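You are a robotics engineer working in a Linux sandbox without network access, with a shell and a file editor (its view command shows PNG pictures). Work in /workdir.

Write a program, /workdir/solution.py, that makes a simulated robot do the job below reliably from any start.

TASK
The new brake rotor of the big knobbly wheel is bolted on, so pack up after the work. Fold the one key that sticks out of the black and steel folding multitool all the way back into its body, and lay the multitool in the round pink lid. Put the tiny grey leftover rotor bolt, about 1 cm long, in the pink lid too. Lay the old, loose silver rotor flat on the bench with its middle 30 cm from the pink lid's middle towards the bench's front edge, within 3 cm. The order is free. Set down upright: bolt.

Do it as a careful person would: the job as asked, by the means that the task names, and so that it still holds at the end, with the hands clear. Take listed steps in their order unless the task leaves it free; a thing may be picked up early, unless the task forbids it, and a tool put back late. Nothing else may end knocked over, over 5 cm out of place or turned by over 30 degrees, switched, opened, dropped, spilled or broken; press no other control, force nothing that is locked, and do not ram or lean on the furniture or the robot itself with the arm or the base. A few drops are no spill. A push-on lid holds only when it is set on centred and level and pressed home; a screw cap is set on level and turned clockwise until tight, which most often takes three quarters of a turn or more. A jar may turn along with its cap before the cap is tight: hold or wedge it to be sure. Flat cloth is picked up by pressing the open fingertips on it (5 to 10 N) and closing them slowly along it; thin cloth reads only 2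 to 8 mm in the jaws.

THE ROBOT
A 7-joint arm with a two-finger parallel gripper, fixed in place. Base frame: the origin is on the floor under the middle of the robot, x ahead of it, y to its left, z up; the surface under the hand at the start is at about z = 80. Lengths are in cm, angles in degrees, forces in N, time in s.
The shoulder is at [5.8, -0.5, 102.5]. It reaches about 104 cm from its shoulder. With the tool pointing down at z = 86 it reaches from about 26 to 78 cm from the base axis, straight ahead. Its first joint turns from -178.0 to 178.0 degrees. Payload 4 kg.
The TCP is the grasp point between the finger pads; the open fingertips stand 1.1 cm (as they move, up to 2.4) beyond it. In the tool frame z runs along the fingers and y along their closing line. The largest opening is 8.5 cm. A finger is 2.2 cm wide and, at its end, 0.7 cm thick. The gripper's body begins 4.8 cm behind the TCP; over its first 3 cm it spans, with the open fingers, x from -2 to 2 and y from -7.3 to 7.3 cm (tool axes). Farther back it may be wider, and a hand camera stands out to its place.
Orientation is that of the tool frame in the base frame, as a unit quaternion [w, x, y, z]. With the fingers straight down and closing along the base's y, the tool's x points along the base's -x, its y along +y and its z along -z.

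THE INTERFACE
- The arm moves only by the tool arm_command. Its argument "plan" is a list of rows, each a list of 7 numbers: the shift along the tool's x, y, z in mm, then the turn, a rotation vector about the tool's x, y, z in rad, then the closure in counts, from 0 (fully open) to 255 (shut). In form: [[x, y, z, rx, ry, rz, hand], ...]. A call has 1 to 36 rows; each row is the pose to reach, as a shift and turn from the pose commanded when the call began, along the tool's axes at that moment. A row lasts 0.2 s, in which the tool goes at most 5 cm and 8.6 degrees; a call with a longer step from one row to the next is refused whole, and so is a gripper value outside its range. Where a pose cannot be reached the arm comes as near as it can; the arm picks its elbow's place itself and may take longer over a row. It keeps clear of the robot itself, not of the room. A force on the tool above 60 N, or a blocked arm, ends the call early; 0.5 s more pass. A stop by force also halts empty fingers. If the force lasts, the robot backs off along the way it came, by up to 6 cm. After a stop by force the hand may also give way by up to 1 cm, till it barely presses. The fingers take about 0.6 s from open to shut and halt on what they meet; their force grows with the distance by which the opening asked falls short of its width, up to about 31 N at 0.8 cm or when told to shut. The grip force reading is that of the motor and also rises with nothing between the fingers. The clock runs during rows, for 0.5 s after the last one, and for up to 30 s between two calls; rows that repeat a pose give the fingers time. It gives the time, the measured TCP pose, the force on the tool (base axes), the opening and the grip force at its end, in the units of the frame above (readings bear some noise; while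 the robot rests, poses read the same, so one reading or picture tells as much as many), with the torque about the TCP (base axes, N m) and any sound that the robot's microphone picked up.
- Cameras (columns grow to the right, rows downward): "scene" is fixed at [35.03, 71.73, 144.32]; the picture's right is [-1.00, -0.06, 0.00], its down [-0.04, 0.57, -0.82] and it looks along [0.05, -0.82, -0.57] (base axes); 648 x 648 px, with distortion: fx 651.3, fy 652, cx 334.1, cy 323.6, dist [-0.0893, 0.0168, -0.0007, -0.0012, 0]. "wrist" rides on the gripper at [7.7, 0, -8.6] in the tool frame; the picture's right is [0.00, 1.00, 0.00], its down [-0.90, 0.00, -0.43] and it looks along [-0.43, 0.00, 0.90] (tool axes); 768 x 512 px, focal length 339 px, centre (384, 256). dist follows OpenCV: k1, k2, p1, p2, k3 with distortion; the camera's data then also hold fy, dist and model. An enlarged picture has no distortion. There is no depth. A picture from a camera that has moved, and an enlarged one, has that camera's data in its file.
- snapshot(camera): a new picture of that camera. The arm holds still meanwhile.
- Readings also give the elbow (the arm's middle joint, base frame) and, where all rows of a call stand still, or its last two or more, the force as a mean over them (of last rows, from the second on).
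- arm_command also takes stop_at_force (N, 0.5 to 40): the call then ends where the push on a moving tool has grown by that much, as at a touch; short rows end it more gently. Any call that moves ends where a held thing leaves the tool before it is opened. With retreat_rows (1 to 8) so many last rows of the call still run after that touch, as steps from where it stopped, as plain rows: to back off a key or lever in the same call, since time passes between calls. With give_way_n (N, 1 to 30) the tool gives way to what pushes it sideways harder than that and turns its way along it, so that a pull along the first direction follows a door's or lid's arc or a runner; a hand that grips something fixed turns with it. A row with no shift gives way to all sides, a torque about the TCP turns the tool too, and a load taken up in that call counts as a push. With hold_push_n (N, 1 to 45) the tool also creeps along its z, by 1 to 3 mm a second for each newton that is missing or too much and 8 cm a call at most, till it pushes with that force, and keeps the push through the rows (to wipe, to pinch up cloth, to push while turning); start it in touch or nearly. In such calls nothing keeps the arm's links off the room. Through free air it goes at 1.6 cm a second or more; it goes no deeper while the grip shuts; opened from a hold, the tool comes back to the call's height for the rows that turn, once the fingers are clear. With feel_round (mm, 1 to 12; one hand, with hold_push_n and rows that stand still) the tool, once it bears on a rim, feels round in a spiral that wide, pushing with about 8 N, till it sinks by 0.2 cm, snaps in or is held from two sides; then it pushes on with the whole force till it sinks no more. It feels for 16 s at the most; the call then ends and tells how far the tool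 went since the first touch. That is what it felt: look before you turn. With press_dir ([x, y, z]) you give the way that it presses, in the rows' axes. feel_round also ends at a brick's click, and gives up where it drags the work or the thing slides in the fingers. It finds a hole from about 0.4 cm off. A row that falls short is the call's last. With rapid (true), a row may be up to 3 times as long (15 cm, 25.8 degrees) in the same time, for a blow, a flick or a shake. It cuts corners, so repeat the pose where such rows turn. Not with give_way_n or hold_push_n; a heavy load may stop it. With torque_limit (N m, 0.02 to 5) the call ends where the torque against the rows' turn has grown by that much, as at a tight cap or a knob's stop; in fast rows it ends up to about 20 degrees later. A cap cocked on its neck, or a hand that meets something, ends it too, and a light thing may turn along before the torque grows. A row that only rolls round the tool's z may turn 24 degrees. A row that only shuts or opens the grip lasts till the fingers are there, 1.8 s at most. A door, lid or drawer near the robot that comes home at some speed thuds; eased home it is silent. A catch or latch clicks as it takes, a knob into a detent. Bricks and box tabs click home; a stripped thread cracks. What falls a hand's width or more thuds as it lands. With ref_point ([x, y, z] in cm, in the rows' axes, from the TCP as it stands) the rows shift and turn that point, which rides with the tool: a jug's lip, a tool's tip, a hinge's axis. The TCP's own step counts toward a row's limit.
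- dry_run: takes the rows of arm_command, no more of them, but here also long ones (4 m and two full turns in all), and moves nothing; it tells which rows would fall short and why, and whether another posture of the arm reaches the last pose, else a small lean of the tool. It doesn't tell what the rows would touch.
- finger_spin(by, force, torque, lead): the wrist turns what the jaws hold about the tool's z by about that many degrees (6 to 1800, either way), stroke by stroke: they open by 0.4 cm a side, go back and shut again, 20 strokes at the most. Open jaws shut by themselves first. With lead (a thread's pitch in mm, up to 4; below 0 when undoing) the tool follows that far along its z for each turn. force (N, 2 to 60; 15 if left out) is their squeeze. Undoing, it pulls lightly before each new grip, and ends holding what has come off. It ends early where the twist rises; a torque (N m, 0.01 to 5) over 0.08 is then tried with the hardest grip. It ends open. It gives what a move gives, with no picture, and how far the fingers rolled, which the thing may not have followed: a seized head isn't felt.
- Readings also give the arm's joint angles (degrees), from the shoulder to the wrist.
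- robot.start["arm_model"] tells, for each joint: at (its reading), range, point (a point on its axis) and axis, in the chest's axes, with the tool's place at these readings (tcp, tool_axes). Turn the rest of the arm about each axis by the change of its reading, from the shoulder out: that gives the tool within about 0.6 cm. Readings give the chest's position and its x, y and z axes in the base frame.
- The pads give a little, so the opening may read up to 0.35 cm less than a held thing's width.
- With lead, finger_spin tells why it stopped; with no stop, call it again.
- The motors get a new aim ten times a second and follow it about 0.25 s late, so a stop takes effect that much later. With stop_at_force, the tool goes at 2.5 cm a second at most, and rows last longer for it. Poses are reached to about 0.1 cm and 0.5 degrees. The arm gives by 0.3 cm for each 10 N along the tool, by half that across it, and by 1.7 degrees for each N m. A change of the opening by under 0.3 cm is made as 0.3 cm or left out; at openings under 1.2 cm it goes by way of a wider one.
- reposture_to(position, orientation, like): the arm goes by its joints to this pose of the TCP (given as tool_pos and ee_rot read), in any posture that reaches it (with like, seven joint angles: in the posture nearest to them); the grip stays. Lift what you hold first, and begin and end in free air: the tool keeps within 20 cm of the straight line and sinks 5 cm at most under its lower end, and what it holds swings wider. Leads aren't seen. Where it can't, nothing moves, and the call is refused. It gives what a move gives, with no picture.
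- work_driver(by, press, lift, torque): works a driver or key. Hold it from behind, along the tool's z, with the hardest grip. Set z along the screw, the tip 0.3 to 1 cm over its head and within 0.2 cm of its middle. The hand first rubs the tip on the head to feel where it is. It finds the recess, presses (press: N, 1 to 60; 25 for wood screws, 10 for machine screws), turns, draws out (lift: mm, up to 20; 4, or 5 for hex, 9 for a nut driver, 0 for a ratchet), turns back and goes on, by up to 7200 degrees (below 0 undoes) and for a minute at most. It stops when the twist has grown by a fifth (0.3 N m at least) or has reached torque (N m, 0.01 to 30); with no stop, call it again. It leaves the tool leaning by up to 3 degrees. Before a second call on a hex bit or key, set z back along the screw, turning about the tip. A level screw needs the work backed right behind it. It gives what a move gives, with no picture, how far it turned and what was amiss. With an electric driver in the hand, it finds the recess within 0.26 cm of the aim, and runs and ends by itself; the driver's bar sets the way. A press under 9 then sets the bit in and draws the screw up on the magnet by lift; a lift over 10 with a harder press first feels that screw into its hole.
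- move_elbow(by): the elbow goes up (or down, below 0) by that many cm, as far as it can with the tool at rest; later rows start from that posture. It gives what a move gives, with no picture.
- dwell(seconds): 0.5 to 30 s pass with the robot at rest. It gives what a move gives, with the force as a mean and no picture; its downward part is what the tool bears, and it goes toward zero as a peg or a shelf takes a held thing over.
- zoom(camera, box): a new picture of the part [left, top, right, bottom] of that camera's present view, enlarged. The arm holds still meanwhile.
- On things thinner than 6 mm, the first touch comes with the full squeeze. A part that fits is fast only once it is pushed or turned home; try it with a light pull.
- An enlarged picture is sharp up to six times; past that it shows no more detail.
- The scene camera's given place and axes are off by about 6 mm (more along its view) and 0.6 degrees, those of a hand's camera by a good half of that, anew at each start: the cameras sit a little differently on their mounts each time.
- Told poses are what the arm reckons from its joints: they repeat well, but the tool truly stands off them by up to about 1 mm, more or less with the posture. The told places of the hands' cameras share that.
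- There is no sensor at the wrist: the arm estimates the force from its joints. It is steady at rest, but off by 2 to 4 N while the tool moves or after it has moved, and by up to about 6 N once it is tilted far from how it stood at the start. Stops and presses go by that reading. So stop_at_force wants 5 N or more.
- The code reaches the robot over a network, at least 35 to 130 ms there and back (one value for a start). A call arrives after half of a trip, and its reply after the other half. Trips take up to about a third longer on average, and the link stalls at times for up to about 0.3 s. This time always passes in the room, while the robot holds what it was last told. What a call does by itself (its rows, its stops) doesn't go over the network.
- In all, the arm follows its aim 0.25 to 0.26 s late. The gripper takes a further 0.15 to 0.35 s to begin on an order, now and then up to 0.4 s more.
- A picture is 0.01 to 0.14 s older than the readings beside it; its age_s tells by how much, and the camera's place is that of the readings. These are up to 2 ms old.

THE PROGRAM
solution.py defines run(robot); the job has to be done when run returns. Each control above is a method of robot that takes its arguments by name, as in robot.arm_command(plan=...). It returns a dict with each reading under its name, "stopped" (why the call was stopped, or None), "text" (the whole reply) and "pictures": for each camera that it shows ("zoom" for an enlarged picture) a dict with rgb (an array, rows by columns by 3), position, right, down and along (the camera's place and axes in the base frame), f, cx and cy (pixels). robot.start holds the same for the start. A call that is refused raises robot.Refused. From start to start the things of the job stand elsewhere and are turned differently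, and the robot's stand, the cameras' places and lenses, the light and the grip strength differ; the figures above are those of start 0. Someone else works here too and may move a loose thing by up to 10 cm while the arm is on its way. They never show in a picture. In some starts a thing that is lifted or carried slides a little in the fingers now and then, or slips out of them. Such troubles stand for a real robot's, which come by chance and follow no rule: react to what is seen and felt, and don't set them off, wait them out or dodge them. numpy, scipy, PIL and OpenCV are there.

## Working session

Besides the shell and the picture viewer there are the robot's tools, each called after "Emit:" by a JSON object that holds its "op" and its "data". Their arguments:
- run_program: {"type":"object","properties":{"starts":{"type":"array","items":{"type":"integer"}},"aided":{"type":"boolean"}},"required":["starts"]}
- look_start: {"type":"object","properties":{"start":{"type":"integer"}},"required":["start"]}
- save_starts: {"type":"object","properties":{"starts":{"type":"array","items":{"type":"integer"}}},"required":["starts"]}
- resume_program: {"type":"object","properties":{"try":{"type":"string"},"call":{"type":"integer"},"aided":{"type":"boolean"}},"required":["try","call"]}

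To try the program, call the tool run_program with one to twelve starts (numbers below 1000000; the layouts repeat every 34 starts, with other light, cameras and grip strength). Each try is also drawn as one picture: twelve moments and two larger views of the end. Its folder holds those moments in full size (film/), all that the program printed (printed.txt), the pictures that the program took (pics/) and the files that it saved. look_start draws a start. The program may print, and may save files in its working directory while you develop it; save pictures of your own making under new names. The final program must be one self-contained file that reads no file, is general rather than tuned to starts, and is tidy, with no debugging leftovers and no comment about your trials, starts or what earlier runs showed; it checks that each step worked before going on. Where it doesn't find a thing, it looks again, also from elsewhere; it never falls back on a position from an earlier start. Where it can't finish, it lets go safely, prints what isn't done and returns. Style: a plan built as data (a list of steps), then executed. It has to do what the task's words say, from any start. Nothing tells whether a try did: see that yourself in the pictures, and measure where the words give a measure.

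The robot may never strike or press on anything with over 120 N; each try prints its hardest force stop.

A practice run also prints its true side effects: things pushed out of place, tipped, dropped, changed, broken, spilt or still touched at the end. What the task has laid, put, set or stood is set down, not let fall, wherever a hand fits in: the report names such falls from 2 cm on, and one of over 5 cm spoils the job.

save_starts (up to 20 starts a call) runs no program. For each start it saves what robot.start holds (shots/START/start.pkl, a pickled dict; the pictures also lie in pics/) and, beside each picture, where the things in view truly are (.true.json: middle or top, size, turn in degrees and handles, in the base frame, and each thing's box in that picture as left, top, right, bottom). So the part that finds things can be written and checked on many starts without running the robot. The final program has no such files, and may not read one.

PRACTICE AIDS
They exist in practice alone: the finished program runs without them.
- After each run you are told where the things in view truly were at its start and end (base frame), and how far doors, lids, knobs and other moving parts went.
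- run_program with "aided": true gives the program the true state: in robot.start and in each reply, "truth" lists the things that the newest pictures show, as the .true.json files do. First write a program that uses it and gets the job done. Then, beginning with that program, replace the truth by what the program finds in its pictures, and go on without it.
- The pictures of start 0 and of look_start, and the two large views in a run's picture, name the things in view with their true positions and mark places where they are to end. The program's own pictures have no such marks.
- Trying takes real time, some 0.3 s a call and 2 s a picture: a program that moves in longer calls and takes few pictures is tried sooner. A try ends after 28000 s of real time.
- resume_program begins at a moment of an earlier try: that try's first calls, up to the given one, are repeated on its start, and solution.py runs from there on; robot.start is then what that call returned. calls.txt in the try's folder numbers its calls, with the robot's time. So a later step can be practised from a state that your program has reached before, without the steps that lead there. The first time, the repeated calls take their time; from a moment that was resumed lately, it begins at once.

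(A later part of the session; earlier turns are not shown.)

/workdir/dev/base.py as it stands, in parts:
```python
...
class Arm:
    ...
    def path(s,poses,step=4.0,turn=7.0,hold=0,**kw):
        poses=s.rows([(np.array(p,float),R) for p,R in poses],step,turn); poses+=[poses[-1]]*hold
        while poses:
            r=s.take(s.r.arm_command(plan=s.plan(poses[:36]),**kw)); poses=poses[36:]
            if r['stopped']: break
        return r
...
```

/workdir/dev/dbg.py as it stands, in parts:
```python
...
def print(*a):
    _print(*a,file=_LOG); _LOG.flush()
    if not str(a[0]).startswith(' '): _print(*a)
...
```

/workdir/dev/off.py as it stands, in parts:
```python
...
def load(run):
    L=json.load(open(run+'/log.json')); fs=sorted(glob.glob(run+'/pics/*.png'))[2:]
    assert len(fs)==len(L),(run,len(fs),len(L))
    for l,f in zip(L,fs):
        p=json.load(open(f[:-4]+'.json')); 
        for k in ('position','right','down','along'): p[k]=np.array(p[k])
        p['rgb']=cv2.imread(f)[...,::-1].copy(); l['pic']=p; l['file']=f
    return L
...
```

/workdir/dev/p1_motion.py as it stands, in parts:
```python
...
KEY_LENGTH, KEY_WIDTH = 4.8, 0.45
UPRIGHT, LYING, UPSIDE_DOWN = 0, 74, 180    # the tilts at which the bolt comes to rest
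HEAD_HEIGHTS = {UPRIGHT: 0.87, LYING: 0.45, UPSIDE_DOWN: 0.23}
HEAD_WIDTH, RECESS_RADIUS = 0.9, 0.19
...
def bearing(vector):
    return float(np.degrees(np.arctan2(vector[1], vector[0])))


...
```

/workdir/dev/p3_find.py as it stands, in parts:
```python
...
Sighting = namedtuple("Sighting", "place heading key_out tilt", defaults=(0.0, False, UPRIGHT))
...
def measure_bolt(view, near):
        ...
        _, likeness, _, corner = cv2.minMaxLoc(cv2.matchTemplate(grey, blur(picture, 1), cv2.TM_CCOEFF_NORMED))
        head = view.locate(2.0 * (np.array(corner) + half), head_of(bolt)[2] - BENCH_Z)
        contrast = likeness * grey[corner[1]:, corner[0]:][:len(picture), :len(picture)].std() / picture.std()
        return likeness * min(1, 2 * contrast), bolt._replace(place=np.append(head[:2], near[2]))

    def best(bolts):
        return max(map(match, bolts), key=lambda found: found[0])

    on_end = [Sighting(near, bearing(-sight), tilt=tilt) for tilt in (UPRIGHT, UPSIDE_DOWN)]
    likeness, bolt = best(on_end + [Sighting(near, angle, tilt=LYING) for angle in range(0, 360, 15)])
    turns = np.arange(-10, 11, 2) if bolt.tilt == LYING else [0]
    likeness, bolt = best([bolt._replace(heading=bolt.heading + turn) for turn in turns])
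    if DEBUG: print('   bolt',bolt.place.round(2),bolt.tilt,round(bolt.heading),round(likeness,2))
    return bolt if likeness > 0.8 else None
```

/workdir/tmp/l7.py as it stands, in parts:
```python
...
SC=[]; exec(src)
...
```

```bash
cd /workdir; cat dev/p4_job.py
```

```text
# ---------------------------------------------------------------- the job

class Job:
    """What is known of the bench, and the looks and moves that the plan is made of."""

    def __init__(self, robot):
        self.robot = robot
        self.arm = Arm(robot)
        self.mount = np.zeros(4)
        self.inward = self.edge = None
        self.likely = {}
        self.last_seen = {}
        self.sightings = {}
        self.failed_headings = []
        self.key_pressed = False
        self.acts = 0

    # ---- looking

    def snapshot(self):
        return self.robot.snapshot(camera="wrist")["pictures"]["wrist"]

    def enlarge(self, view, point):
        """A sixfold enlargement of the present view round a point."""
        half = view.size / 12
        middle = np.clip(view.project(point), half, view.size - half)
        box = [int(edge) for edge in (*(middle - half), *(middle + half))]
        return View(self.robot.zoom(camera="wrist", box=box)["pictures"]["zoom"], self.mount)

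    def depth(self, points):
        """How far behind the bench's front edge the points lie."""
        return points @ self.inward - self.edge

    def in_lid(self, place):
        return LID in self.last_seen and gap(place, self.last_seen[LID]) < LID_RADIUS

    def on_ground(self, place):
        return at_height(place, LID_FLOOR if self.in_lid(place) else 0)

    def look_round(self, shift=0):
        """Pictures the bench from above, for the camera's mount, the front edge and where things may be."""
        arm = self.arm
        arm.grip(FULL_OPEN)
        arm.stand_up()
        if self.inward is None:
            self.inward, _ = fit_front_edge([View(self.snapshot(), self.mount)], arm.pos)
        angles = bearing(self.inward) + shift + np.arange(-44, 40, 20)
        pictures = []
        for angle in angles if arm.outward(arm.pos) < angles.mean() else angles[::-1]:
            arm.travel(at_height(arm.shoulder + 48 * way(angle), 33), angle - 90)
            pictures.append(self.snapshot())
        self.mount = fit_mount(pictures)
        views = [View(picture, self.mount) for picture in pictures]
        self.inward, self.edge = fit_front_edge(views, 50 * self.inward)
        for thing in (LID, MULTITOOL, BOLT, ROTOR):
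            self.likely[thing] = self.leads(thing, views, (self.edge + 25) * self.inward, 65)

    def leads(self, thing, views, middle, half):
        """Where these views suggest the thing, in the part of the bench that is clear of the wheel."""
        points = grid(middle, half, min(0.3, thing.inside[1] / 4), thing.height)
        return [self.on_ground(place) for place in spot(thing, views, points, self.depth(points) > 0.5)
                if self.in_lid(place) or (self.depth(place) < FREE_DEPTH + thing.inside[1]
                                          and gap(place, self.arm.shoulder) < FREE_RADIUS + thing.inside[1])]

    def look_at(self, place, distance, lean, aside=0.0):
        """A view of a place from this far away, with the hand leaning so or as it has to; None if out of reach."""
        arm = self.arm
        for twist, lean in product((0, -45, -90, -135), (lean, LEAN, LEAN + 10)):
            heading = arm.easy_heading(place) + twist
            axes = hand_axes(heading, lean)
            camera = place - distance * hand_axes(heading, lean + AIM_PITCH)[:, 2] + aside * axes[:, 1]
            if arm.reaches(camera - axes @ CAMERA_IN_TOOL, axes):
                arm.travel(camera - axes @ CAMERA_IN_TOOL, heading, lean)
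                arm.grip(FULL_OPEN)
                return View(self.snapshot(), self.mount)
        return None

    def close_view(self, thing, place):
        return self.look_at(place + thing.height * UP, thing.distance, 0 if thing is MULTITOOL else LEAN)

    def measure(self, thing, view, near):
        if thing is BOLT:
            return measure_bolt(self.enlarge(view, near + thing.height * UP), near)
        if thing is MULTITOOL:
            return measure_multitool(view, near, self.arm.easy_heading(near) + 180)
        return measure_disc(view, thing, LID_RADIUS if thing is LID else ROTOR_RADIUS, near)

    def inspect(self, thing, place):
        """Measures the thing from close by, if it is at or near this place."""
        view = self.close_view(thing, place)
        leads = self.leads(thing, [view], place, 12 + thing.outside[1]) if view else []
        for lead in sorted(leads[:4], key=lambda lead: gap(lead, place) > 2):
            if gap(lead, place) > 2:
                view, place = self.close_view(thing, lead), lead
            seen = view and self.measure(thing, view, lead)
            if seen:
                return seen
        return None

    def search(self, thing):
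        """The places to try, in turn: the last known one, then those that ever new looks round suggest."""
        yield from [self.last_seen[thing]] if thing in self.last_seen else self.likely.get(thing, [])[:2]
        for shift in (0, -10, 7):
            self.look_round(shift)
            yield from self.likely[thing][:5]

    def find(self, thing):
        for place in self.search(thing):
            seen = self.inspect(thing, place)
            if seen:
                self.sightings[thing], self.last_seen[thing] = seen, seen.place
                return seen
        raise Lost(f"the {thing.name} is nowhere to be seen")

    # ---- handling

    def carry(self, thing, point, goal, heading, lean, drift=0.0):
        """Lifts what is held, brings this point of it to the goal, and sets it down by feel."""
        arm = self.arm
        in_hand = arm.axes.T @ (point - arm.pos)
        axes = hand_axes(heading, lean)
        pos = goal - axes @ in_hand
        try:
            arm.rise(CARRY, step=0.4)
            arm.travel(np.append(pos[:2], arm.pos[2]), heading, arm.lean, step=1.2)
            arm.move(pos + CARRY * UP, axes)
            arm.move(pos + 0.7 * (UP - drift), axes, step=0.3, stop_at_force=9)
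            arm.touch(arm.pos[2] - pos[2], drift)
        finally:
            self.last_seen[thing] = self.on_ground(arm.pos + arm.axes @ in_hand)
        arm.release()
        arm.rise(1.5, step=0.3)
        arm.rise(7)

    def let_go(self):
        """Sets down whatever is held and takes the hand away from it."""
        arm = self.arm
        with suppress(Trouble):
            if arm.held is not None:
                arm.touch(min(CARRY, arm.pos[2] - BENCH_Z - tip_reach(arm.opening)))
        arm.release()
        arm.stand_up()

    def clear_spot(self, near, apart_from):
        """A place near this one that is easy to reach, and well away from the edge and these things."""
        others = [(place, 11 + thing.inside[1]) for thing in apart_from
                  for place in ([self.last_seen[thing]] if thing in self.last_seen else self.likely[thing][:1])]
        spots = [at_height(self.arm.shoulder + radius * way(bearing(self.inward) + angle), 0)
                 for radius in EASY_RADIUS + np.array([-3, 0, 3]) for angle in range(-21, 22, 3)]

        def cost(place):
            lacks = [14 - self.depth(place)] + [room - gap(place, other) for other, room in others]
            return gap(place, near) + 50 * max(0, *lacks)

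        return min(spots, key=cost)

    def in_the_lid(self, aside):
        """A place on the lid's floor, so far to the left of its middle as the arm sees it."""
        lid = self.last_seen[LID]
        return self.on_ground(lid + aside * way(self.arm.easy_heading(lid) + 90))

    # ---- the multitool

    def take_multitool(self, tool, leans):
        """Takes the body across, with the first of these leans away from the robot that reaches it."""
        arm = self.arm
        heading = arm.either_way(tool.place, tool.heading)
        away = 1 if way(heading) @ (tool.place - arm.shoulder) > 0 else -1
        _, lean = arm.first_reached(tool.place + 2 * UP, [(heading, away * lean) for lean in leans])
        corner = tool.place + (1 if lean < 0 else -1) * way(heading) + 0.2 * UP
        pos = tcp_for_corner(corner, hand_axes(heading, lean), TOOL_WIDTH)
        arm.reach_down(pos, heading, lean, 5.6, slack=2 * LID_RIM)
        arm.take(3.5, 4.4)
        return heading, lean

    def key_is_folded(self, tool):
        return self.key_pressed and not tool.key_out

    def fold_key(self, tool):
        """Does what is due next: lay the multitool handy, swing its key over, or press the key home."""
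        self.key_pressed = False
        place = self.clear_spot(tool.place, (LID, BOLT, ROTOR))
        nose = self.arm.easy_heading(place) + 180
        angle = None
        if gap(place, tool.place) < 3 and abs(wrap(tool.heading - nose)) < 15:
            tool, angle = measure_key(self.look_at(on_multitool(tool, PIVOT), 20, 0, aside=12), tool)
        if angle is None or abs(wrap(tool.heading - nose)) > 15:
            heading, lean = self.take_multitool(tool, (0, LEAN))
            self.carry(MULTITOOL, tool.place, place, heading + nose - tool.heading, lean)
        elif angle > 68:
            self.swing_key(tool, angle)
        else:
            self.press_key(tool, angle)

    def swing_key(self, tool, angle):
        """Pinches the key and turns it about its hinge, while the bench bears the body."""
        arm = self.arm
        axes = hand_axes(tool.heading + 180, LEAN)
        hinge = on_multitool(tool, PIVOT)
        pos = on_multitool(tool, on_key(angle, KEY_LENGTH - 0.9)) - (tip_reach(KEY_WIDTH) - 1.0) * axes[:, 2]
        arm.reach_down(pos, tool.heading + 180, LEAN, 2.0)
        arm.take(0.15, 0.8)
        turns = [turn_about(axes[:, 1], share * min(2 * LEAN, angle - 50)) for share in np.linspace(0.1, 1, 10)]
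        arm.follow([(hinge + 0.2 * UP + turn @ (pos - hinge), turn @ axes) for turn in turns])
        arm.release()
        arm.rise(5)

    def press_key(self, tool, angle):
        """Follows the key's tip down with shut fingers, and feels whether it ends level with the others."""
        arm = self.arm
        axes = hand_axes(tool.heading + 180)

        def on_tip(opened):
            inset = np.array([0.7, -0.25, 0.0]) * max(0, 1 - opened / 56)
            return on_multitool(tool, on_key(opened, KEY_LENGTH) + inset) + (tip_reach(0) + KEY_WIDTH / 2) * UP

        arc = [on_tip(opened) for opened in np.linspace(max(angle, 56), 8, 16)]
        arm.reach_down(arc[0] + 0.5 * UP, tool.heading + 180, 0, 0, height=2.5)
        arm.follow([(pos, axes) for pos in arc], stop_at_force=20)
        self.key_pressed = abs(arm.touch(arm.pos[2] - on_tip(0)[2])) < 0.25
        arm.rise(6)

    def lies_in_lid(self, tool):
        return gap(tool.place, self.last_seen[LID]) < 4

    def lay_multitool_in_lid(self, tool):
        """Comes down on a slant, so that the light lid is never nudged into the clutter behind it."""
        goal = self.in_the_lid(2.6)
        _, lean = self.take_multitool(tool, [LEAN])
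        heading = self.arm.easy_heading(goal) - 180 * (lean < 0)
        self.carry(MULTITOOL, tool.place, goal, heading, lean, drift=-0.5 * self.inward)

    # ---- the bolt

    def stands_in_lid(self, bolt):
        return bolt.tilt == UPRIGHT and gap(bolt.place, self.last_seen[LID]) < 5.5

    def room_at(self, points):
        """The least level distance of these points from the lid's rim and the multitool."""
        from_middle = np.linalg.norm((points - self.last_seen[LID])[..., :2], axis=-1)
        room = np.abs(from_middle - LID_RADIUS + LID_WALL / 2).min() - LID_WALL / 2
        if MULTITOOL in self.sightings:
            tool = self.sightings[MULTITOOL]
            local = np.abs((points - tool.place) @ turn_about(UP, tool.heading))[..., :2]
            room = min(room, (local - [TOOL_LENGTH / 2, TOOL_WIDTH / 2]).max(axis=-1).min())
        return room

    def move_bolt(self, bolt):
        """Does what is due next: fetch the bolt from an awkward place, stand it up, or carry it into the lid."""
        arm = self.arm
        twist = wrap(bolt.heading + 180 - arm.outward(bolt.place), LEAST_TWIST)
        handy = -290 < twist < 0 and gap(bolt.place, arm.shoulder) < 64 and not self.in_lid(bolt.place)
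        if self.room_at(bolt.place) < 3 or (bolt.tilt != UPRIGHT and not handy):
            self.fetch_bolt(bolt)
        elif bolt.tilt != UPRIGHT:
            self.tip_bolt_up(bolt)
        else:
            self.stand_bolt_in_lid(bolt)

    def pinch_off_ground(self, corner, heading, lean):
        """Feels for the ground with the pads' lowest corners astride the bolt, and pinches it."""
        arm = self.arm
        pos = tcp_for_corner(corner + 0.6 * UP, hand_axes(heading, lean), BOLT_OPENING)
        arm.reach_down(pos, heading, lean, BOLT_OPENING)
        if arm.touch(0.6) > 0.35:
            raise Trouble("something is in the way of the fingers")
        arm.rise(0.08)
        arm.take(0.3, 1.3)

    def pinches(self, bolt):
        """Each pinch that has reach and room, after its cost: across the head is best, by both ends will do."""
        arm = self.arm
        lying = bolt.tilt == LYING
        span = BOLT_OPENING / 2 + FINGER_THICKNESS
        jaws = np.array(list(product(np.linspace(-HALF_PAD, HALF_PAD, 6), np.linspace(-span, span, 8),
                                     tip_reach(BOLT_OPENING) - np.linspace(0, 1.6, 5))))
        for heading, (lean, inset) in product(arm.outward(bolt.place) + np.arange(-290, -65, 5), BOLT_PINCHES):
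            axes = hand_axes(heading, lean)
            to_middle = -0.3 * lying * (way(bolt.heading) @ axes[:, 1]) * axes[:, 1]
            corner = bolt.place + to_middle + inset * way(heading)
            pos = tcp_for_corner(corner, axes, BOLT_OPENING)
            points = pos + jaws @ axes.T
            room = self.room_at(points[points[:, 2] < BENCH_Z + LID_RIM + 0.2])
            if room > -0.1 and arm.reaches(pos, axes):
                askew = lying * abs(wrap(heading - bolt.heading, -90, 180))
                failures = sum(abs(wrap(heading - failed)) < 12 for failed in self.failed_headings)
                cost = min(askew, 120 - askew - 2 * lean) + 150 * max(0, 0.45 - room) + 25 * failures
                yield cost, corner, heading, lean

    def fetch_bolt(self, bolt):
        """Takes the bolt as it is and puts it down where there is room, turned so that it can be stood up."""
        best = min(self.pinches(bolt), key=lambda pinch: pinch[0], default=None)
        if best is None:
            raise Trouble("there is no room for the fingers")
        _, corner, heading, lean = best
        self.failed_headings.append(heading)
        self.pinch_off_ground(corner, heading, lean)
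        self.failed_headings.clear()
        place = self.clear_spot(bolt.place, (LID, MULTITOOL, ROTOR))
        self.carry(BOLT, bolt.place, place, self.arm.outward(place) - 235, lean)

    def tip_bolt_up(self, bolt):
        """Pinches the head in a corner of the pads and lays the hand over: from its head onto its side, or upright."""
        lean = 5
        self.pinch_off_ground(bolt.place + (2 * HALF_PAD - 0.5) * way(bolt.heading), bolt.heading + 180, lean)
        place = self.clear_spot(bolt.place, (LID, MULTITOOL, ROTOR))
        self.carry(BOLT, head_of(bolt), head_of(Sighting(place)), self.arm.outward(place) - 110, lean - LYING)

    def stand_bolt_in_lid(self, bolt):
        arm = self.arm
        headings = arm.easy_heading(bolt.place) - np.arange(0, 180, 45)
        heading, lean = arm.first_reached(bolt.place + 2 * UP, product(headings, [LEAN]))
        axes = hand_axes(heading, lean)
        corner = head_of(bolt) + axes @ [0.8, 0.0, 0.4]
        arm.reach_down(tcp_for_corner(corner, axes, HEAD_WIDTH), heading, lean, 2.4)
        arm.take(0.7, 1.1)
        goal = self.in_the_lid(-3.6)
        self.carry(BOLT, bolt.place, goal, arm.easy_heading(goal), lean)

    # ---- the rotor

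    def rotor_goal(self):
        return at_height(self.last_seen[LID] - ROTOR_FROM_LID * self.inward, 0)

    def lies_before_lid(self, rotor):
        return gap(rotor.place, self.rotor_goal()) < 1.5

    def lay_rotor(self, rotor):
        """The rotor is too thin to pinch safely, so both fingertips slide it over, skimming the bench."""
        arm = self.arm
        goal = self.rotor_goal()
        angle = bearing(goal - rotor.place)
        heading = wrap(angle, arm.outward((goal + rotor.place) / 2) - 215, 180)
        lean = -LEAN * np.sign(way(heading) @ way(angle))
        axes = hand_axes(heading, lean)
        behind = np.sqrt(ROTOR_RADIUS ** 2 - (FULL_OPEN / 2) ** 2) * way(angle)
        start, end = (tcp_for_corner(place - behind, axes, FULL_OPEN) for place in (rotor.place, goal))
        arm.reach_down(start - 1.2 * way(angle) + 0.6 * UP, heading, lean, FULL_OPEN)
        arm.touch(0.6)
        self.last_seen[ROTOR] = goal
        arm.move(end, axes, step=2.0, hold_push_n=5, press_dir=list(map(float, -axes[2])), stop_at_force=20)
        arm.move(arm.pos + UP - way(angle))
        arm.rise(6)


# ---------------------------------------------------------------- the plan

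# A step looks at its things, the last of which it is about, and acts until its goal is seen to hold.
Step = namedtuple("Step", "goal things holds act tries")
PLAN = [
    Step("the key is folded into the multitool", [MULTITOOL], Job.key_is_folded, Job.fold_key, 10),
    Step("the multitool lies in the lid", [LID, MULTITOOL], Job.lies_in_lid, Job.lay_multitool_in_lid, 4),
    Step("the bolt stands in the lid", [LID, BOLT], Job.stands_in_lid, Job.move_bolt, 14),
    Step("the rotor lies 30 cm in front of the lid", [LID, ROTOR], Job.lies_before_lid, Job.lay_rotor, 5),
]
ROUNDS = 4


def carry_out(job, step):
    """Works on a step; returns whether its goal holds in the end."""
    for tries_left in range(step.tries, -1, -1):
        try:
            seen = [job.find(thing) for thing in step.things][-1]
            if step.holds(job, seen):
                return True
            if tries_left:
                job.acts += 1
                step.act(job, seen)
        except (Trouble, job.robot.Refused) as trouble:
            print(f"Working on '{step.goal}': {trouble}.")
            job.let_go()
            if isinstance(trouble, Lost):
                break
    return False


def run(robot):
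    """Goes through the plan until a whole round finds nothing to do, as later work or someone else may undo a step."""
    job = Job(robot)
    for _ in range(ROUNDS):
        job.acts = 0
        undone = [step.goal for step in PLAN if not carry_out(job, step)]
        if not job.acts:
            break
    job.arm.stand_up()
    print("Not done: " + "; ".join(undone) + "." if undone else "All done.")
```

View /workdir/runs/032_start47/pics/235_zoom.png

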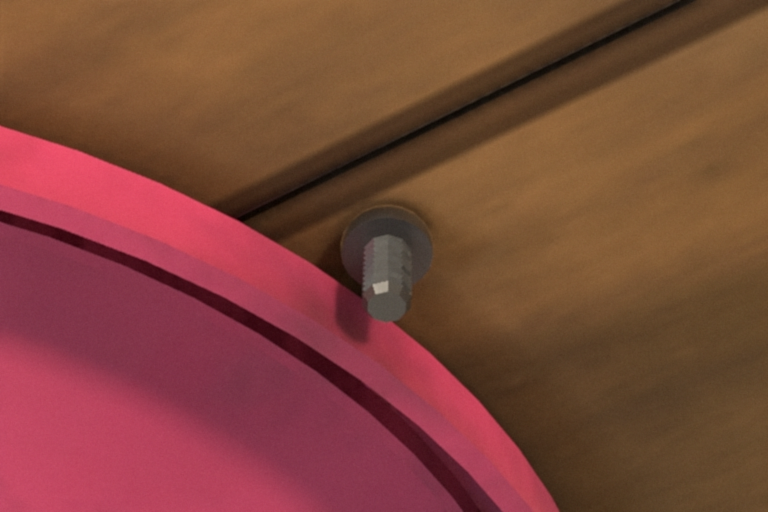

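```bash
cd /workdir; cat tmp/l7.py; cat dev/x9.py; cat dev/dbg.py; cat dev/build.sh; cat dev/s.sh; cat dev/off.py
```

```text
import sys,time,pickle; sys.path.insert(0,'dev'); from off import *
DEBUG=False
src=''.join(open(f'dev/{f}.py').read() for f in ('p1_motion','p2_view','p3_find')).replace("    turns = np.arange(-10, 11, 2)","    SC.append([match(b)[0] for b in on_end]+[best([Sighting(near, angle, tilt=LYING) for angle in range(0, 360, 15)])[0]])\n    turns = np.arange(-10, 11, 2)")
SC=[]; exec(src)
if len(sys.argv)>1:
    D=[]
    for run in sorted(glob.glob('runs/01[8]*')+glob.glob('runs/02[3-9]*')+glob.glob('runs/0[3-9]*')):
        try: L=load(run)
        except Exception: continue
        last=None; n=0
        for l in L:
            if l['kind']!='zoom': continue
            v=View(l['pic'],np.array(l['mount'])); T=l['truth'].get('spare bolt'); lid=l['truth']['pink lid']['top']
            near=v.locate(v.size/2,0.7); near=at_height(near,0.2 if gap(near,lid)<9.6 else 0)
            real=T is not None and gap(T['centre'],near)<1.3
            if last and gap(near,last[0])<1 and last[1]==(T and T['tilt']): continue
            last=near,T and T['tilt']; n+=1
            if n<9 or (real and T['tilt']>100): D.append(dict(run=run,n=l['n'],file=l['file'],pic={k:v for k,v in l['pic'].items() if k!='rgb'},mount=l['mount'],near=near,T=T,real=real))
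    pickle.dump(D,open('tmp/zooms.pkl','wb'))
D=pickle.load(open('tmp/zooms.pkl','rb')); R={}
for d in D:
    v=View(dict(d['pic'],rgb=cv2.imread(d['file'])[...,::-1].copy()),np.array(d['mount'])); b=measure_bolt(v,d['near']); s=np.array(SC[-1])
    k=-1 if not d['real'] else 0 if d['T']['tilt']<30 else 1 if d['T']['tilt']>120 else 2
    R.setdefault(k,[]).append((s.max(),0) if k<0 else (s[k],s[k]-np.delete(s,k).max()))
    if k==1: print(d['file'],s,b and b.place-d['T']['centre'])
for k,r in sorted(R.items()): print(k,len(r),'lowest',np.sort(r,0)[:3].T,'highest',np.sort(r,0)[-3:,0])

def run(robot):
    robot=Spy(robot); job=Job(robot); arm=job.arm; job.look_round(); rng=np.random.default_rng(int(abs(arm.joints[0])*10))
    def drop(thing,point,goal,heading,lean,drift=0):
        inh=arm.axes.T@(point-arm.pos); lid=job.last_seen[LID]
        goal=at_height(lid-(9.55+rng.choice([-1,1])*rng.uniform(0.6,1.6))*way(arm.outward(lid)+rng.uniform(-50,50)),0)
        for k in range(30):
            h=arm.outward(goal)+rng.uniform(-290,-70); pos=goal-hand_axes(h,lean)@inh+1.5*UP
            if arm.reaches(pos,hand_axes(h,lean)): break
        arm.rise(2.4); arm.travel(pos+0.9*UP,h,lean,step=2); arm.move(pos); arm.release(); arm.rise(6); job.last_seen[BOLT]=job.on_ground(goal); print(' X dropped')
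    job.carry=drop; tr=0
    for i in range(16):
        try:
            job.find(LID); job.fetch_bolt(job.find(BOLT)); tr=0
        except (Trouble,robot.Refused) as e:
            print(' trouble',e); job.let_go(); tr+=1
            if isinstance(e,Lost) or tr>4: break
    print(robot.T['pink lid']['top'])

# ---- dev wrapper
import json as _json, time as _time, traceback as _tb
_NAMES={'lid':'pink lid','multitool':'folding multitool','bolt':'spare bolt','rotor':'slotted brake rotor'}
_LOG=open('dbg.txt','w'); _print=print
def print(*a):
    _print(*a,file=_LOG); _LOG.flush()
    if not str(a[0]).startswith(' '): _print(*a)
DEBUG=True
class Spy:
    def __init__(s,robot):
        s._r=robot; s.start=robot.start; s.Refused=robot.Refused; s.log=[]; s.tag=''; s.T={}; s.t=0; s.n=0; s._upd(robot.start)
    def _upd(s,r):
        for t in r.get('truth') or []: s.T[t['name']]=t
        s.t=r.get('time',s.t)
    def __getattr__(s,n):
        f=getattr(s._r,n)
        def g(**k):
            r=f(**k); s._upd(r); s.n+=1
            if n in('snapshot','zoom'):
                s.log.append(dict(kind=n,tag=s.tag,args=k,t=s.t,n=s.n,mount=list(map(float,_JOB[0].mount)),truth={n:t for n,t in s.T.items() if n in ('star key',*_NAMES.values())}))
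                _json.dump(s.log,open('log.json','w'))
            elif 'tool_pos' in r:
                s.last=r
                print('      #%d t%.0f %s rows%d %s p%s F%s op%.2f gf%.0f j%s %s'%(s.n,s.t,n[:3],len(k.get('plan',[])),k.get('stop_at_force',''),r['tool_pos'],r['wrist_force'],r['opening'],r['grasp_force'],np.round(r['joint angles']).astype(int).tolist(),(r['stopped'] or '')[:50]))
            return r
        return g
_JOB=[]
def _wrap(cls,name,after=None):
    f=getattr(cls,name)
    def g(self,*a,**k):
        R=self.robot; old=R.tag
        if cls is Job: R.tag=name+(':'+a[0].name if a and isinstance(a[0],Thing) else '')
        if name not in('inspect','touch','take'): print('  >',name,'#%d'%R.n)
        try: r=f(self,*a,**k)
        finally: R.tag=old
        if after: after(self,a,r)
        return r
    setattr(cls,name,g); return g
def _insp(job,a,r):
    T=job.robot.T.get(_NAMES[a[0].name]); s=''
    if T and r:
        c=np.array(T.get('centre',T.get('top'))); e=r.place-c-0.3*(r.tilt==74)*way(r.heading); s='err %s lat %.2f tilt %s'%(e[:2].round(2),e@job.arm.axes[:,1],T.get('tilt'))
        if a[0] is BOLT and abs(r.tilt-T.get('tilt',0))>15: s+=' WRONG TILT %d'%r.tilt
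        if a[0] is MULTITOOL: s+=' dyaw %.1f key %s'%(wrap(r.heading-T['yaw']),job.robot.T['star key']['now'])
    print('  inspect #%d'%job.robot.n,a[0].name,r and (r.place.round(2).tolist(),round(float(r.heading)),bool(r.key_out),r.tilt),s)
_wrap(Job,'inspect',_insp)
_wrap(Job,'look_round',lambda j,a,r:print('  mount',j.mount.round(2),'inward %.1f edge %.1f'%(bearing(j.inward),j.edge)))
for _n in('fetch_bolt','tip_bolt_up','stand_bolt_in_lid','lay_rotor','swing_key','press_key','take_multitool','carry','let_go'): _wrap(Job,_n)
_wrap(Arm,'touch',lambda s,a,r:print('  touch %.2f'%r))
_wrap(Arm,'take',lambda s,a,r:print('  took %.2f gf %.0f'%(s.opening,s.squeeze)))
_pog=Job.pinch_off_ground
def _p(s,c,h,l):
    b=s.sightings[BOLT]; print('  pinch twist %.0f lean %d askew %.0f d %.1f'%(wrap(h-s.arm.outward(c),-320),l,wrap(h-b.heading,-90,180),gap(b.place,s.last_seen[LID]))); _pog(s,c,h,l)
Job.pinch_off_ground=_p
_init=Job.__init__
def _i(self,robot): _JOB.append(self); _init(self,robot)
Job.__init__=_i
_run=run
def run(robot):
    robot=Spy(robot)
    try: _run(robot)
    except Exception: print(_tb.format_exc())
    print('time %.0f calls %d'%(robot.t,robot.n))
#!/bin/bash
# build.sh dev [extra] | final
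cd /workdir
if [ "$1" = final ]; then cat dev/p1_motion.py dev/p2_view.py dev/p3_find.py dev/p4_job.py | grep -v "if DEBUG" > solution.py
else cat dev/p1_motion.py dev/p2_view.py dev/p3_find.py dev/p4_job.py dev/dbg.py $2 > solution.py; fi
python3 -m py_compile solution.py && wc -l solution.py
#!/bin/bash
# very short log
for d in "$@"; do echo "== $d"; grep -v "^      #\|^   \|inspect.* lid \|> carry" $d/dbg.txt | sed -E 's/inspect #[0-9]+ (\w+) .*err (\[[^]]*\]) lat [^ ]+ tilt (\w+)/\1\2t\3/; s/ #[0-9]+//; s/ gf [0-9]+//; s/> //' | paste -sd';' | sed 's/  */ /g'; done
import json,glob,os,sys,numpy as np,cv2
from itertools import combinations
def load(run):
    L=json.load(open(run+'/log.json')); fs=sorted(glob.glob(run+'/pics/*.png'))[2:]
    assert len(fs)==len(L),(run,len(fs),len(L))
    for l,f in zip(L,fs):
        p=json.load(open(f[:-4]+'.json')); 
        for k in ('position','right','down','along'): p[k]=np.array(p[k])
        p['rgb']=cv2.imread(f)[...,::-1].copy(); l['pic']=p; l['file']=f
    return L
from scipy.ndimage import map_coordinates
from scipy.optimize import minimize
np.set_printoptions(precision=3,suppress=True,linewidth=170)
from itertools import product
```

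```bash
cd /workdir; cat > tmp/ed.py <<'E'
import sys; sys.path.insert(0,'dev'); from edit import sub
sub('dev/p1_motion.py',[("""UPRIGHT, LYING, UPSIDE_DOWN = 0, 74, 180    # the tilts at which the bolt comes to rest
HEAD_HEIGHTS = {UPRIGHT: 0.87, LYING: 0.45, UPSIDE_DOWN: 0.23}""","""UPRIGHT, LYING = 0, 74                  # the bolt's tilts
HEAD_HEIGHTS = {UPRIGHT: 0.87, LYING: 0.45}""")])
sub('dev/p3_find.py',[("""    on_end = [Sighting(near, bearing(-sight), tilt=tilt) for tilt in (UPRIGHT, UPSIDE_DOWN)]
    likeness, bolt = best(on_end + [Sighting(near, angle, tilt=LYING) for angle in range(0, 360, 15)])
""","""    # A bolt on its head has the outline of one that lies with its head to the camera, and is handled alike.
    likeness, bolt = best([Sighting(near)] + [Sighting(near, angle, tilt=LYING) for angle in range(0, 360, 15)])
""")])
sub('dev/p4_job.py',[("Pinches the head in a corner of the pads and lays the hand over: from its head onto its side, or upright.","Pinches the head in a corner of the pads and lays the hand over till the bolt is upright.")])
E
python3 tmp/ed.py; sed -i 's/for b in on_end\]/for b in [Sighting(near)]*2]/' tmp/l7.py; dev/build.sh dev; python3 - <<'E'
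import json
L=json.load(open('runs/032_start47/log.json'))
import glob
fs=sorted(glob.glob('runs/032_start47/pics/*.png'))[2:]
for l,f in zip(L,fs):
    if '235_' in f: print(l['n'],l['t'],f,l['truth']['spare bolt'])
E
tail -5 runs/032_start47/calls.txt; grep -n "zoom" runs/032_start47/calls.txt | tail -12
```

```text
1029 solution.py
202 398.1 runs/032_start47/pics/235_zoom.png {'name': 'spare bolt', 'centre': [68.8, 35.3, 80.5], 'size': [0.9, 0.9, 1.1], 'yaw': 174.0, 'tilt': 180, 'foot_top_z': [80.0, 81.1]}
233 449.2 s snapshot
234 449.4 s zoom
235 450.6 s arm_command
236 454.3 s arm_command
237 458.4 s reposture_to
56:56 101.4 s zoom
75:75 138.2 s zoom
97:97 183.6 s zoom
121:121 232.1 s zoom
140:140 271.3 s zoom
160:160 312.3 s zoom
181:181 353.3 s zoom
202:202 398.2 s zoom
210:210 411.1 s zoom
218:218 424.3 s zoom
226:226 437.0 s zoom
234:234 449.4 s zoom
```

Emit:
{"op": "resume_program", "data": {"try": "runs/032_start47", "call": 202, "aided": true}}

```text
start 47: the program ran to its end; ended at 838 s after 237 calls; force stops 0; side effects: none; picture: runs/033_start47/film.png
truly, at the start (base frame, cm): star key middle [56.1, 23.5, 81.4], turned to 152.0 degrees (shut 0.0, open 180.0); folding multitool middle [51.6, 23.8, 80.7], turned -14.0 degrees; pink lid top [77.3, 31.0, 80.2], turned -45.0 degrees; spare bolt middle [41.0, 21.2, 80.5], turned 40.0 degrees; slotted brake rotor middle [35.3, 56.6, 80.1], turned -45.0 degrees; front bench boards top [31.8, 31.8, 80.0], turned -45.0 degrees; thinnest hex key middle [49.9, 25.6, 80.7], turned to -0.0 degrees (shut 0.0, open 180.0); four millimetre key middle [49.9, 23.4, 80.7], turned to -0.0 degrees (shut 0.0, open 180.0); five millimetre key middle [50.5, 24.4, 80.7], turned to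 -0.0 degrees (shut 0.0, open 180.0); cross-head key middle [53.2, 23.1, 80.7], turned to -0.0 degrees (shut 0.0, open 180.0); three millimetre key middle [53.1, 22.0, 80.7], turned to -0.0 degrees (shut 0.0, open 180.0); rotor bolt middle [64.3, 61.0, 117.1], turned -43.0 degrees; wavy brake rotor middle [62.6, 62.4, 117.3], turned -43.0 degrees
truly, at the end (base frame, cm): star key middle [76.2, 31.9, 80.9], turned to -0.0 degrees (shut 0.0, open 180.0); folding multitool middle [77.6, 33.0, 80.9], turned -170.0 degrees; pink lid top [78.1, 30.6, 80.2], turned -44.0 degrees; spare bolt middle [78.8, 27.0, 80.7], turned 5.0 degrees; slotted brake rotor middle [56.8, 9.2, 80.1], turned -41.0 degrees; front bench boards top [31.8, 31.8, 80.0], turned -45.0 degrees
truly, parts that move: star key turns from 0 (shut) to 180 (open) degrees: 152 at the start, -0 to 152.2 on the way, -0 at the end; thinnest hex key turns from 0 (shut) to 180 (open) degrees: -0 at the start, -0 to -0 on the way, -0 at the end; four millimetre key turns from 0 (shut) to 180 (open) degrees: -0 at the start, -0 to -0 on the way, -0 at the end; five millimetre key turns from 0 (shut) to 180 (open) degrees: -0 at the start, -0 to -0 on the way, -0 at the end; cross-head key turns from 0 (shut) to 180 (open) degrees: -0 at the start, -0 to -0 on the way, -0 at the end; three millimetre key turns from 0 (shut) to 180 (open) degrees: -0 at the start, -0 to -0 on the way, -0 at the end; mountain bike axle turns from 0 (shut) to 360 (open) degrees: -0 at the start, -0 to -0 on the way, -0 at the end; pliers handle turns from 0 (shut) to 32 (open) degrees: 0 at the start, 0 to 0 on the way, 0 at the end
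All done.
time 838 calls 237
```

```bash
cd /workdir; dev/s.sh runs/033_start47
```

```text
== runs/033_start47
 look_round; mount [ 0.26 -0.1 0.27 -0.17] inward 45.3 edge 28.0; multitool[ 0.03 -0.11]t0 dyaw -0.2 key 152.0; take_multitool; took 3.89; touch 0.02; multitool[ 0.09 -0.04]t0 dyaw 0.5 key 152.0; swing_key; took 0.44; multitool[ 0.1 -0.06]t0 dyaw 0.0 key 114.0; swing_key; took 0.44; multitool[ 0.07 -0.06]t0 dyaw 0.6 key 71.3; swing_key; took 0.44; multitool[ 0.07 -0.04]t0 dyaw -0.0 key 53.1; press_key; touch -0.03; multitool[ 0.1 -0.07]t0 dyaw 0.6 key -0.0; multitool[ 0.09 -0.04]t0 dyaw 0.6 key -0.0; take_multitool; took 3.89; touch -0.00; multitool[0.33 0.04]t0 dyaw -0.0 key -0.0; bolt[ 0.16 -0.02]t180 WRONG TILT 74; fetch_bolt; pinch twist -236 lean -8 askew -38 d 10.5; touch 0.06; took 0.44; touch 0.08; bolt[0.13 0.05]t180 WRONG TILT 74; tip_bolt_up; pinch twist -16 lean 5 askew 0 d 25.2; touch 0.05; took 0.48; touch -0.14; bolt[0.02 0.03]t74; tip_bolt_up; pinch twist -114 lean 5 askew 0 d 25.0; touch 0.02; took 0.92; touch -0.02; bolt[ 0.04 -0.05]t0; stand_bolt_in_lid; took 0.92; touch -0.03; bolt[-0.16 -0.01]t0; rotor[ 0.03 -0.07]t0; touch -0.09; rotor[-0.03 -0.08]t0; multitool[0.32 0.03]t0 dyaw 0.0 key -0.0; multitool[0.35 0.04]t0 dyaw 0.2 key -0.0; bolt[-0.03 0.02]t0; rotor[-0. -0.1]t0;All done.;time 838 calls 237
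```

View /workdir/runs/033_start47/film.png

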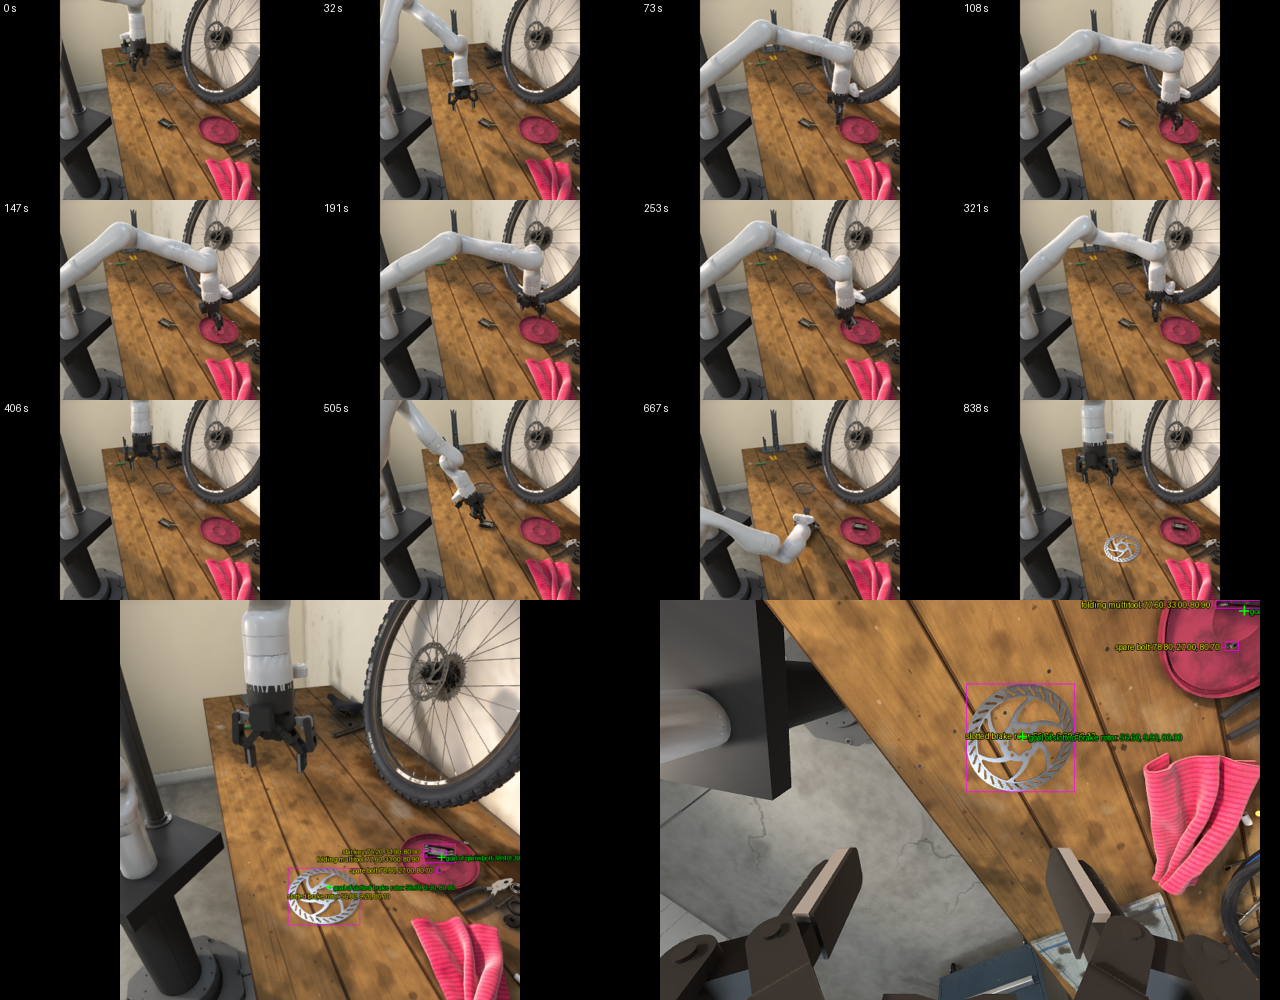

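```bash
cd /workdir; cat >> tmp/l7.py <<'E'
F=[]
for d,s in zip(D,SC):
    if not d['real'] and max(s)>0.7: print(d['file'],np.round(s,2),d['near'].round(1),d['T'] and d['T']['centre']); F.append(d['file'])
open('tmp/fp.txt','w').write(' '.join(F))
E
timeout 560 python3 tmp/l7.py new 2>&1 | tail -30
```

```text
runs/032_start47/pics/235_zoom.png [0.852 0.852 0.93 ] [-0.145 -0.068 -0.5  ]
-1 17 lowest [[0. 0. 0.]
 [0. 0. 0.]] highest [0.934 0.953 0.955]
0 55 lowest [[0.871 0.874 0.877]
 [0.    0.    0.   ]] highest [0.94  0.942 0.943]
1 1 lowest [[ 0.852]
 [-0.078]] highest [0.852]
2 20 lowest [[0.91  0.912 0.919]
 [0.123 0.137 0.139]] highest [0.963 0.966 0.97 ]
runs/029_start47/pics/1027_zoom.png [0.77 0.77 0.95] [55.5 27.1 80. ] [41.0, 21.2, 80.5]
runs/029_start47/pics/1041_zoom.png [0.76 0.76 0.96] [55.4 27.2 80. ] [60.3, 17.5, 80.3]
runs/029_start47/pics/1045_wrist.png [0.35 0.35 0.93] [56.6  5.6 80. ] [60.3, 17.5, 80.3]
runs/031_start47/pics/068_zoom.png [0.54 0.54 0.75] [60.6 22.9 80. ] [66.5, 32.7, 80.5]
```

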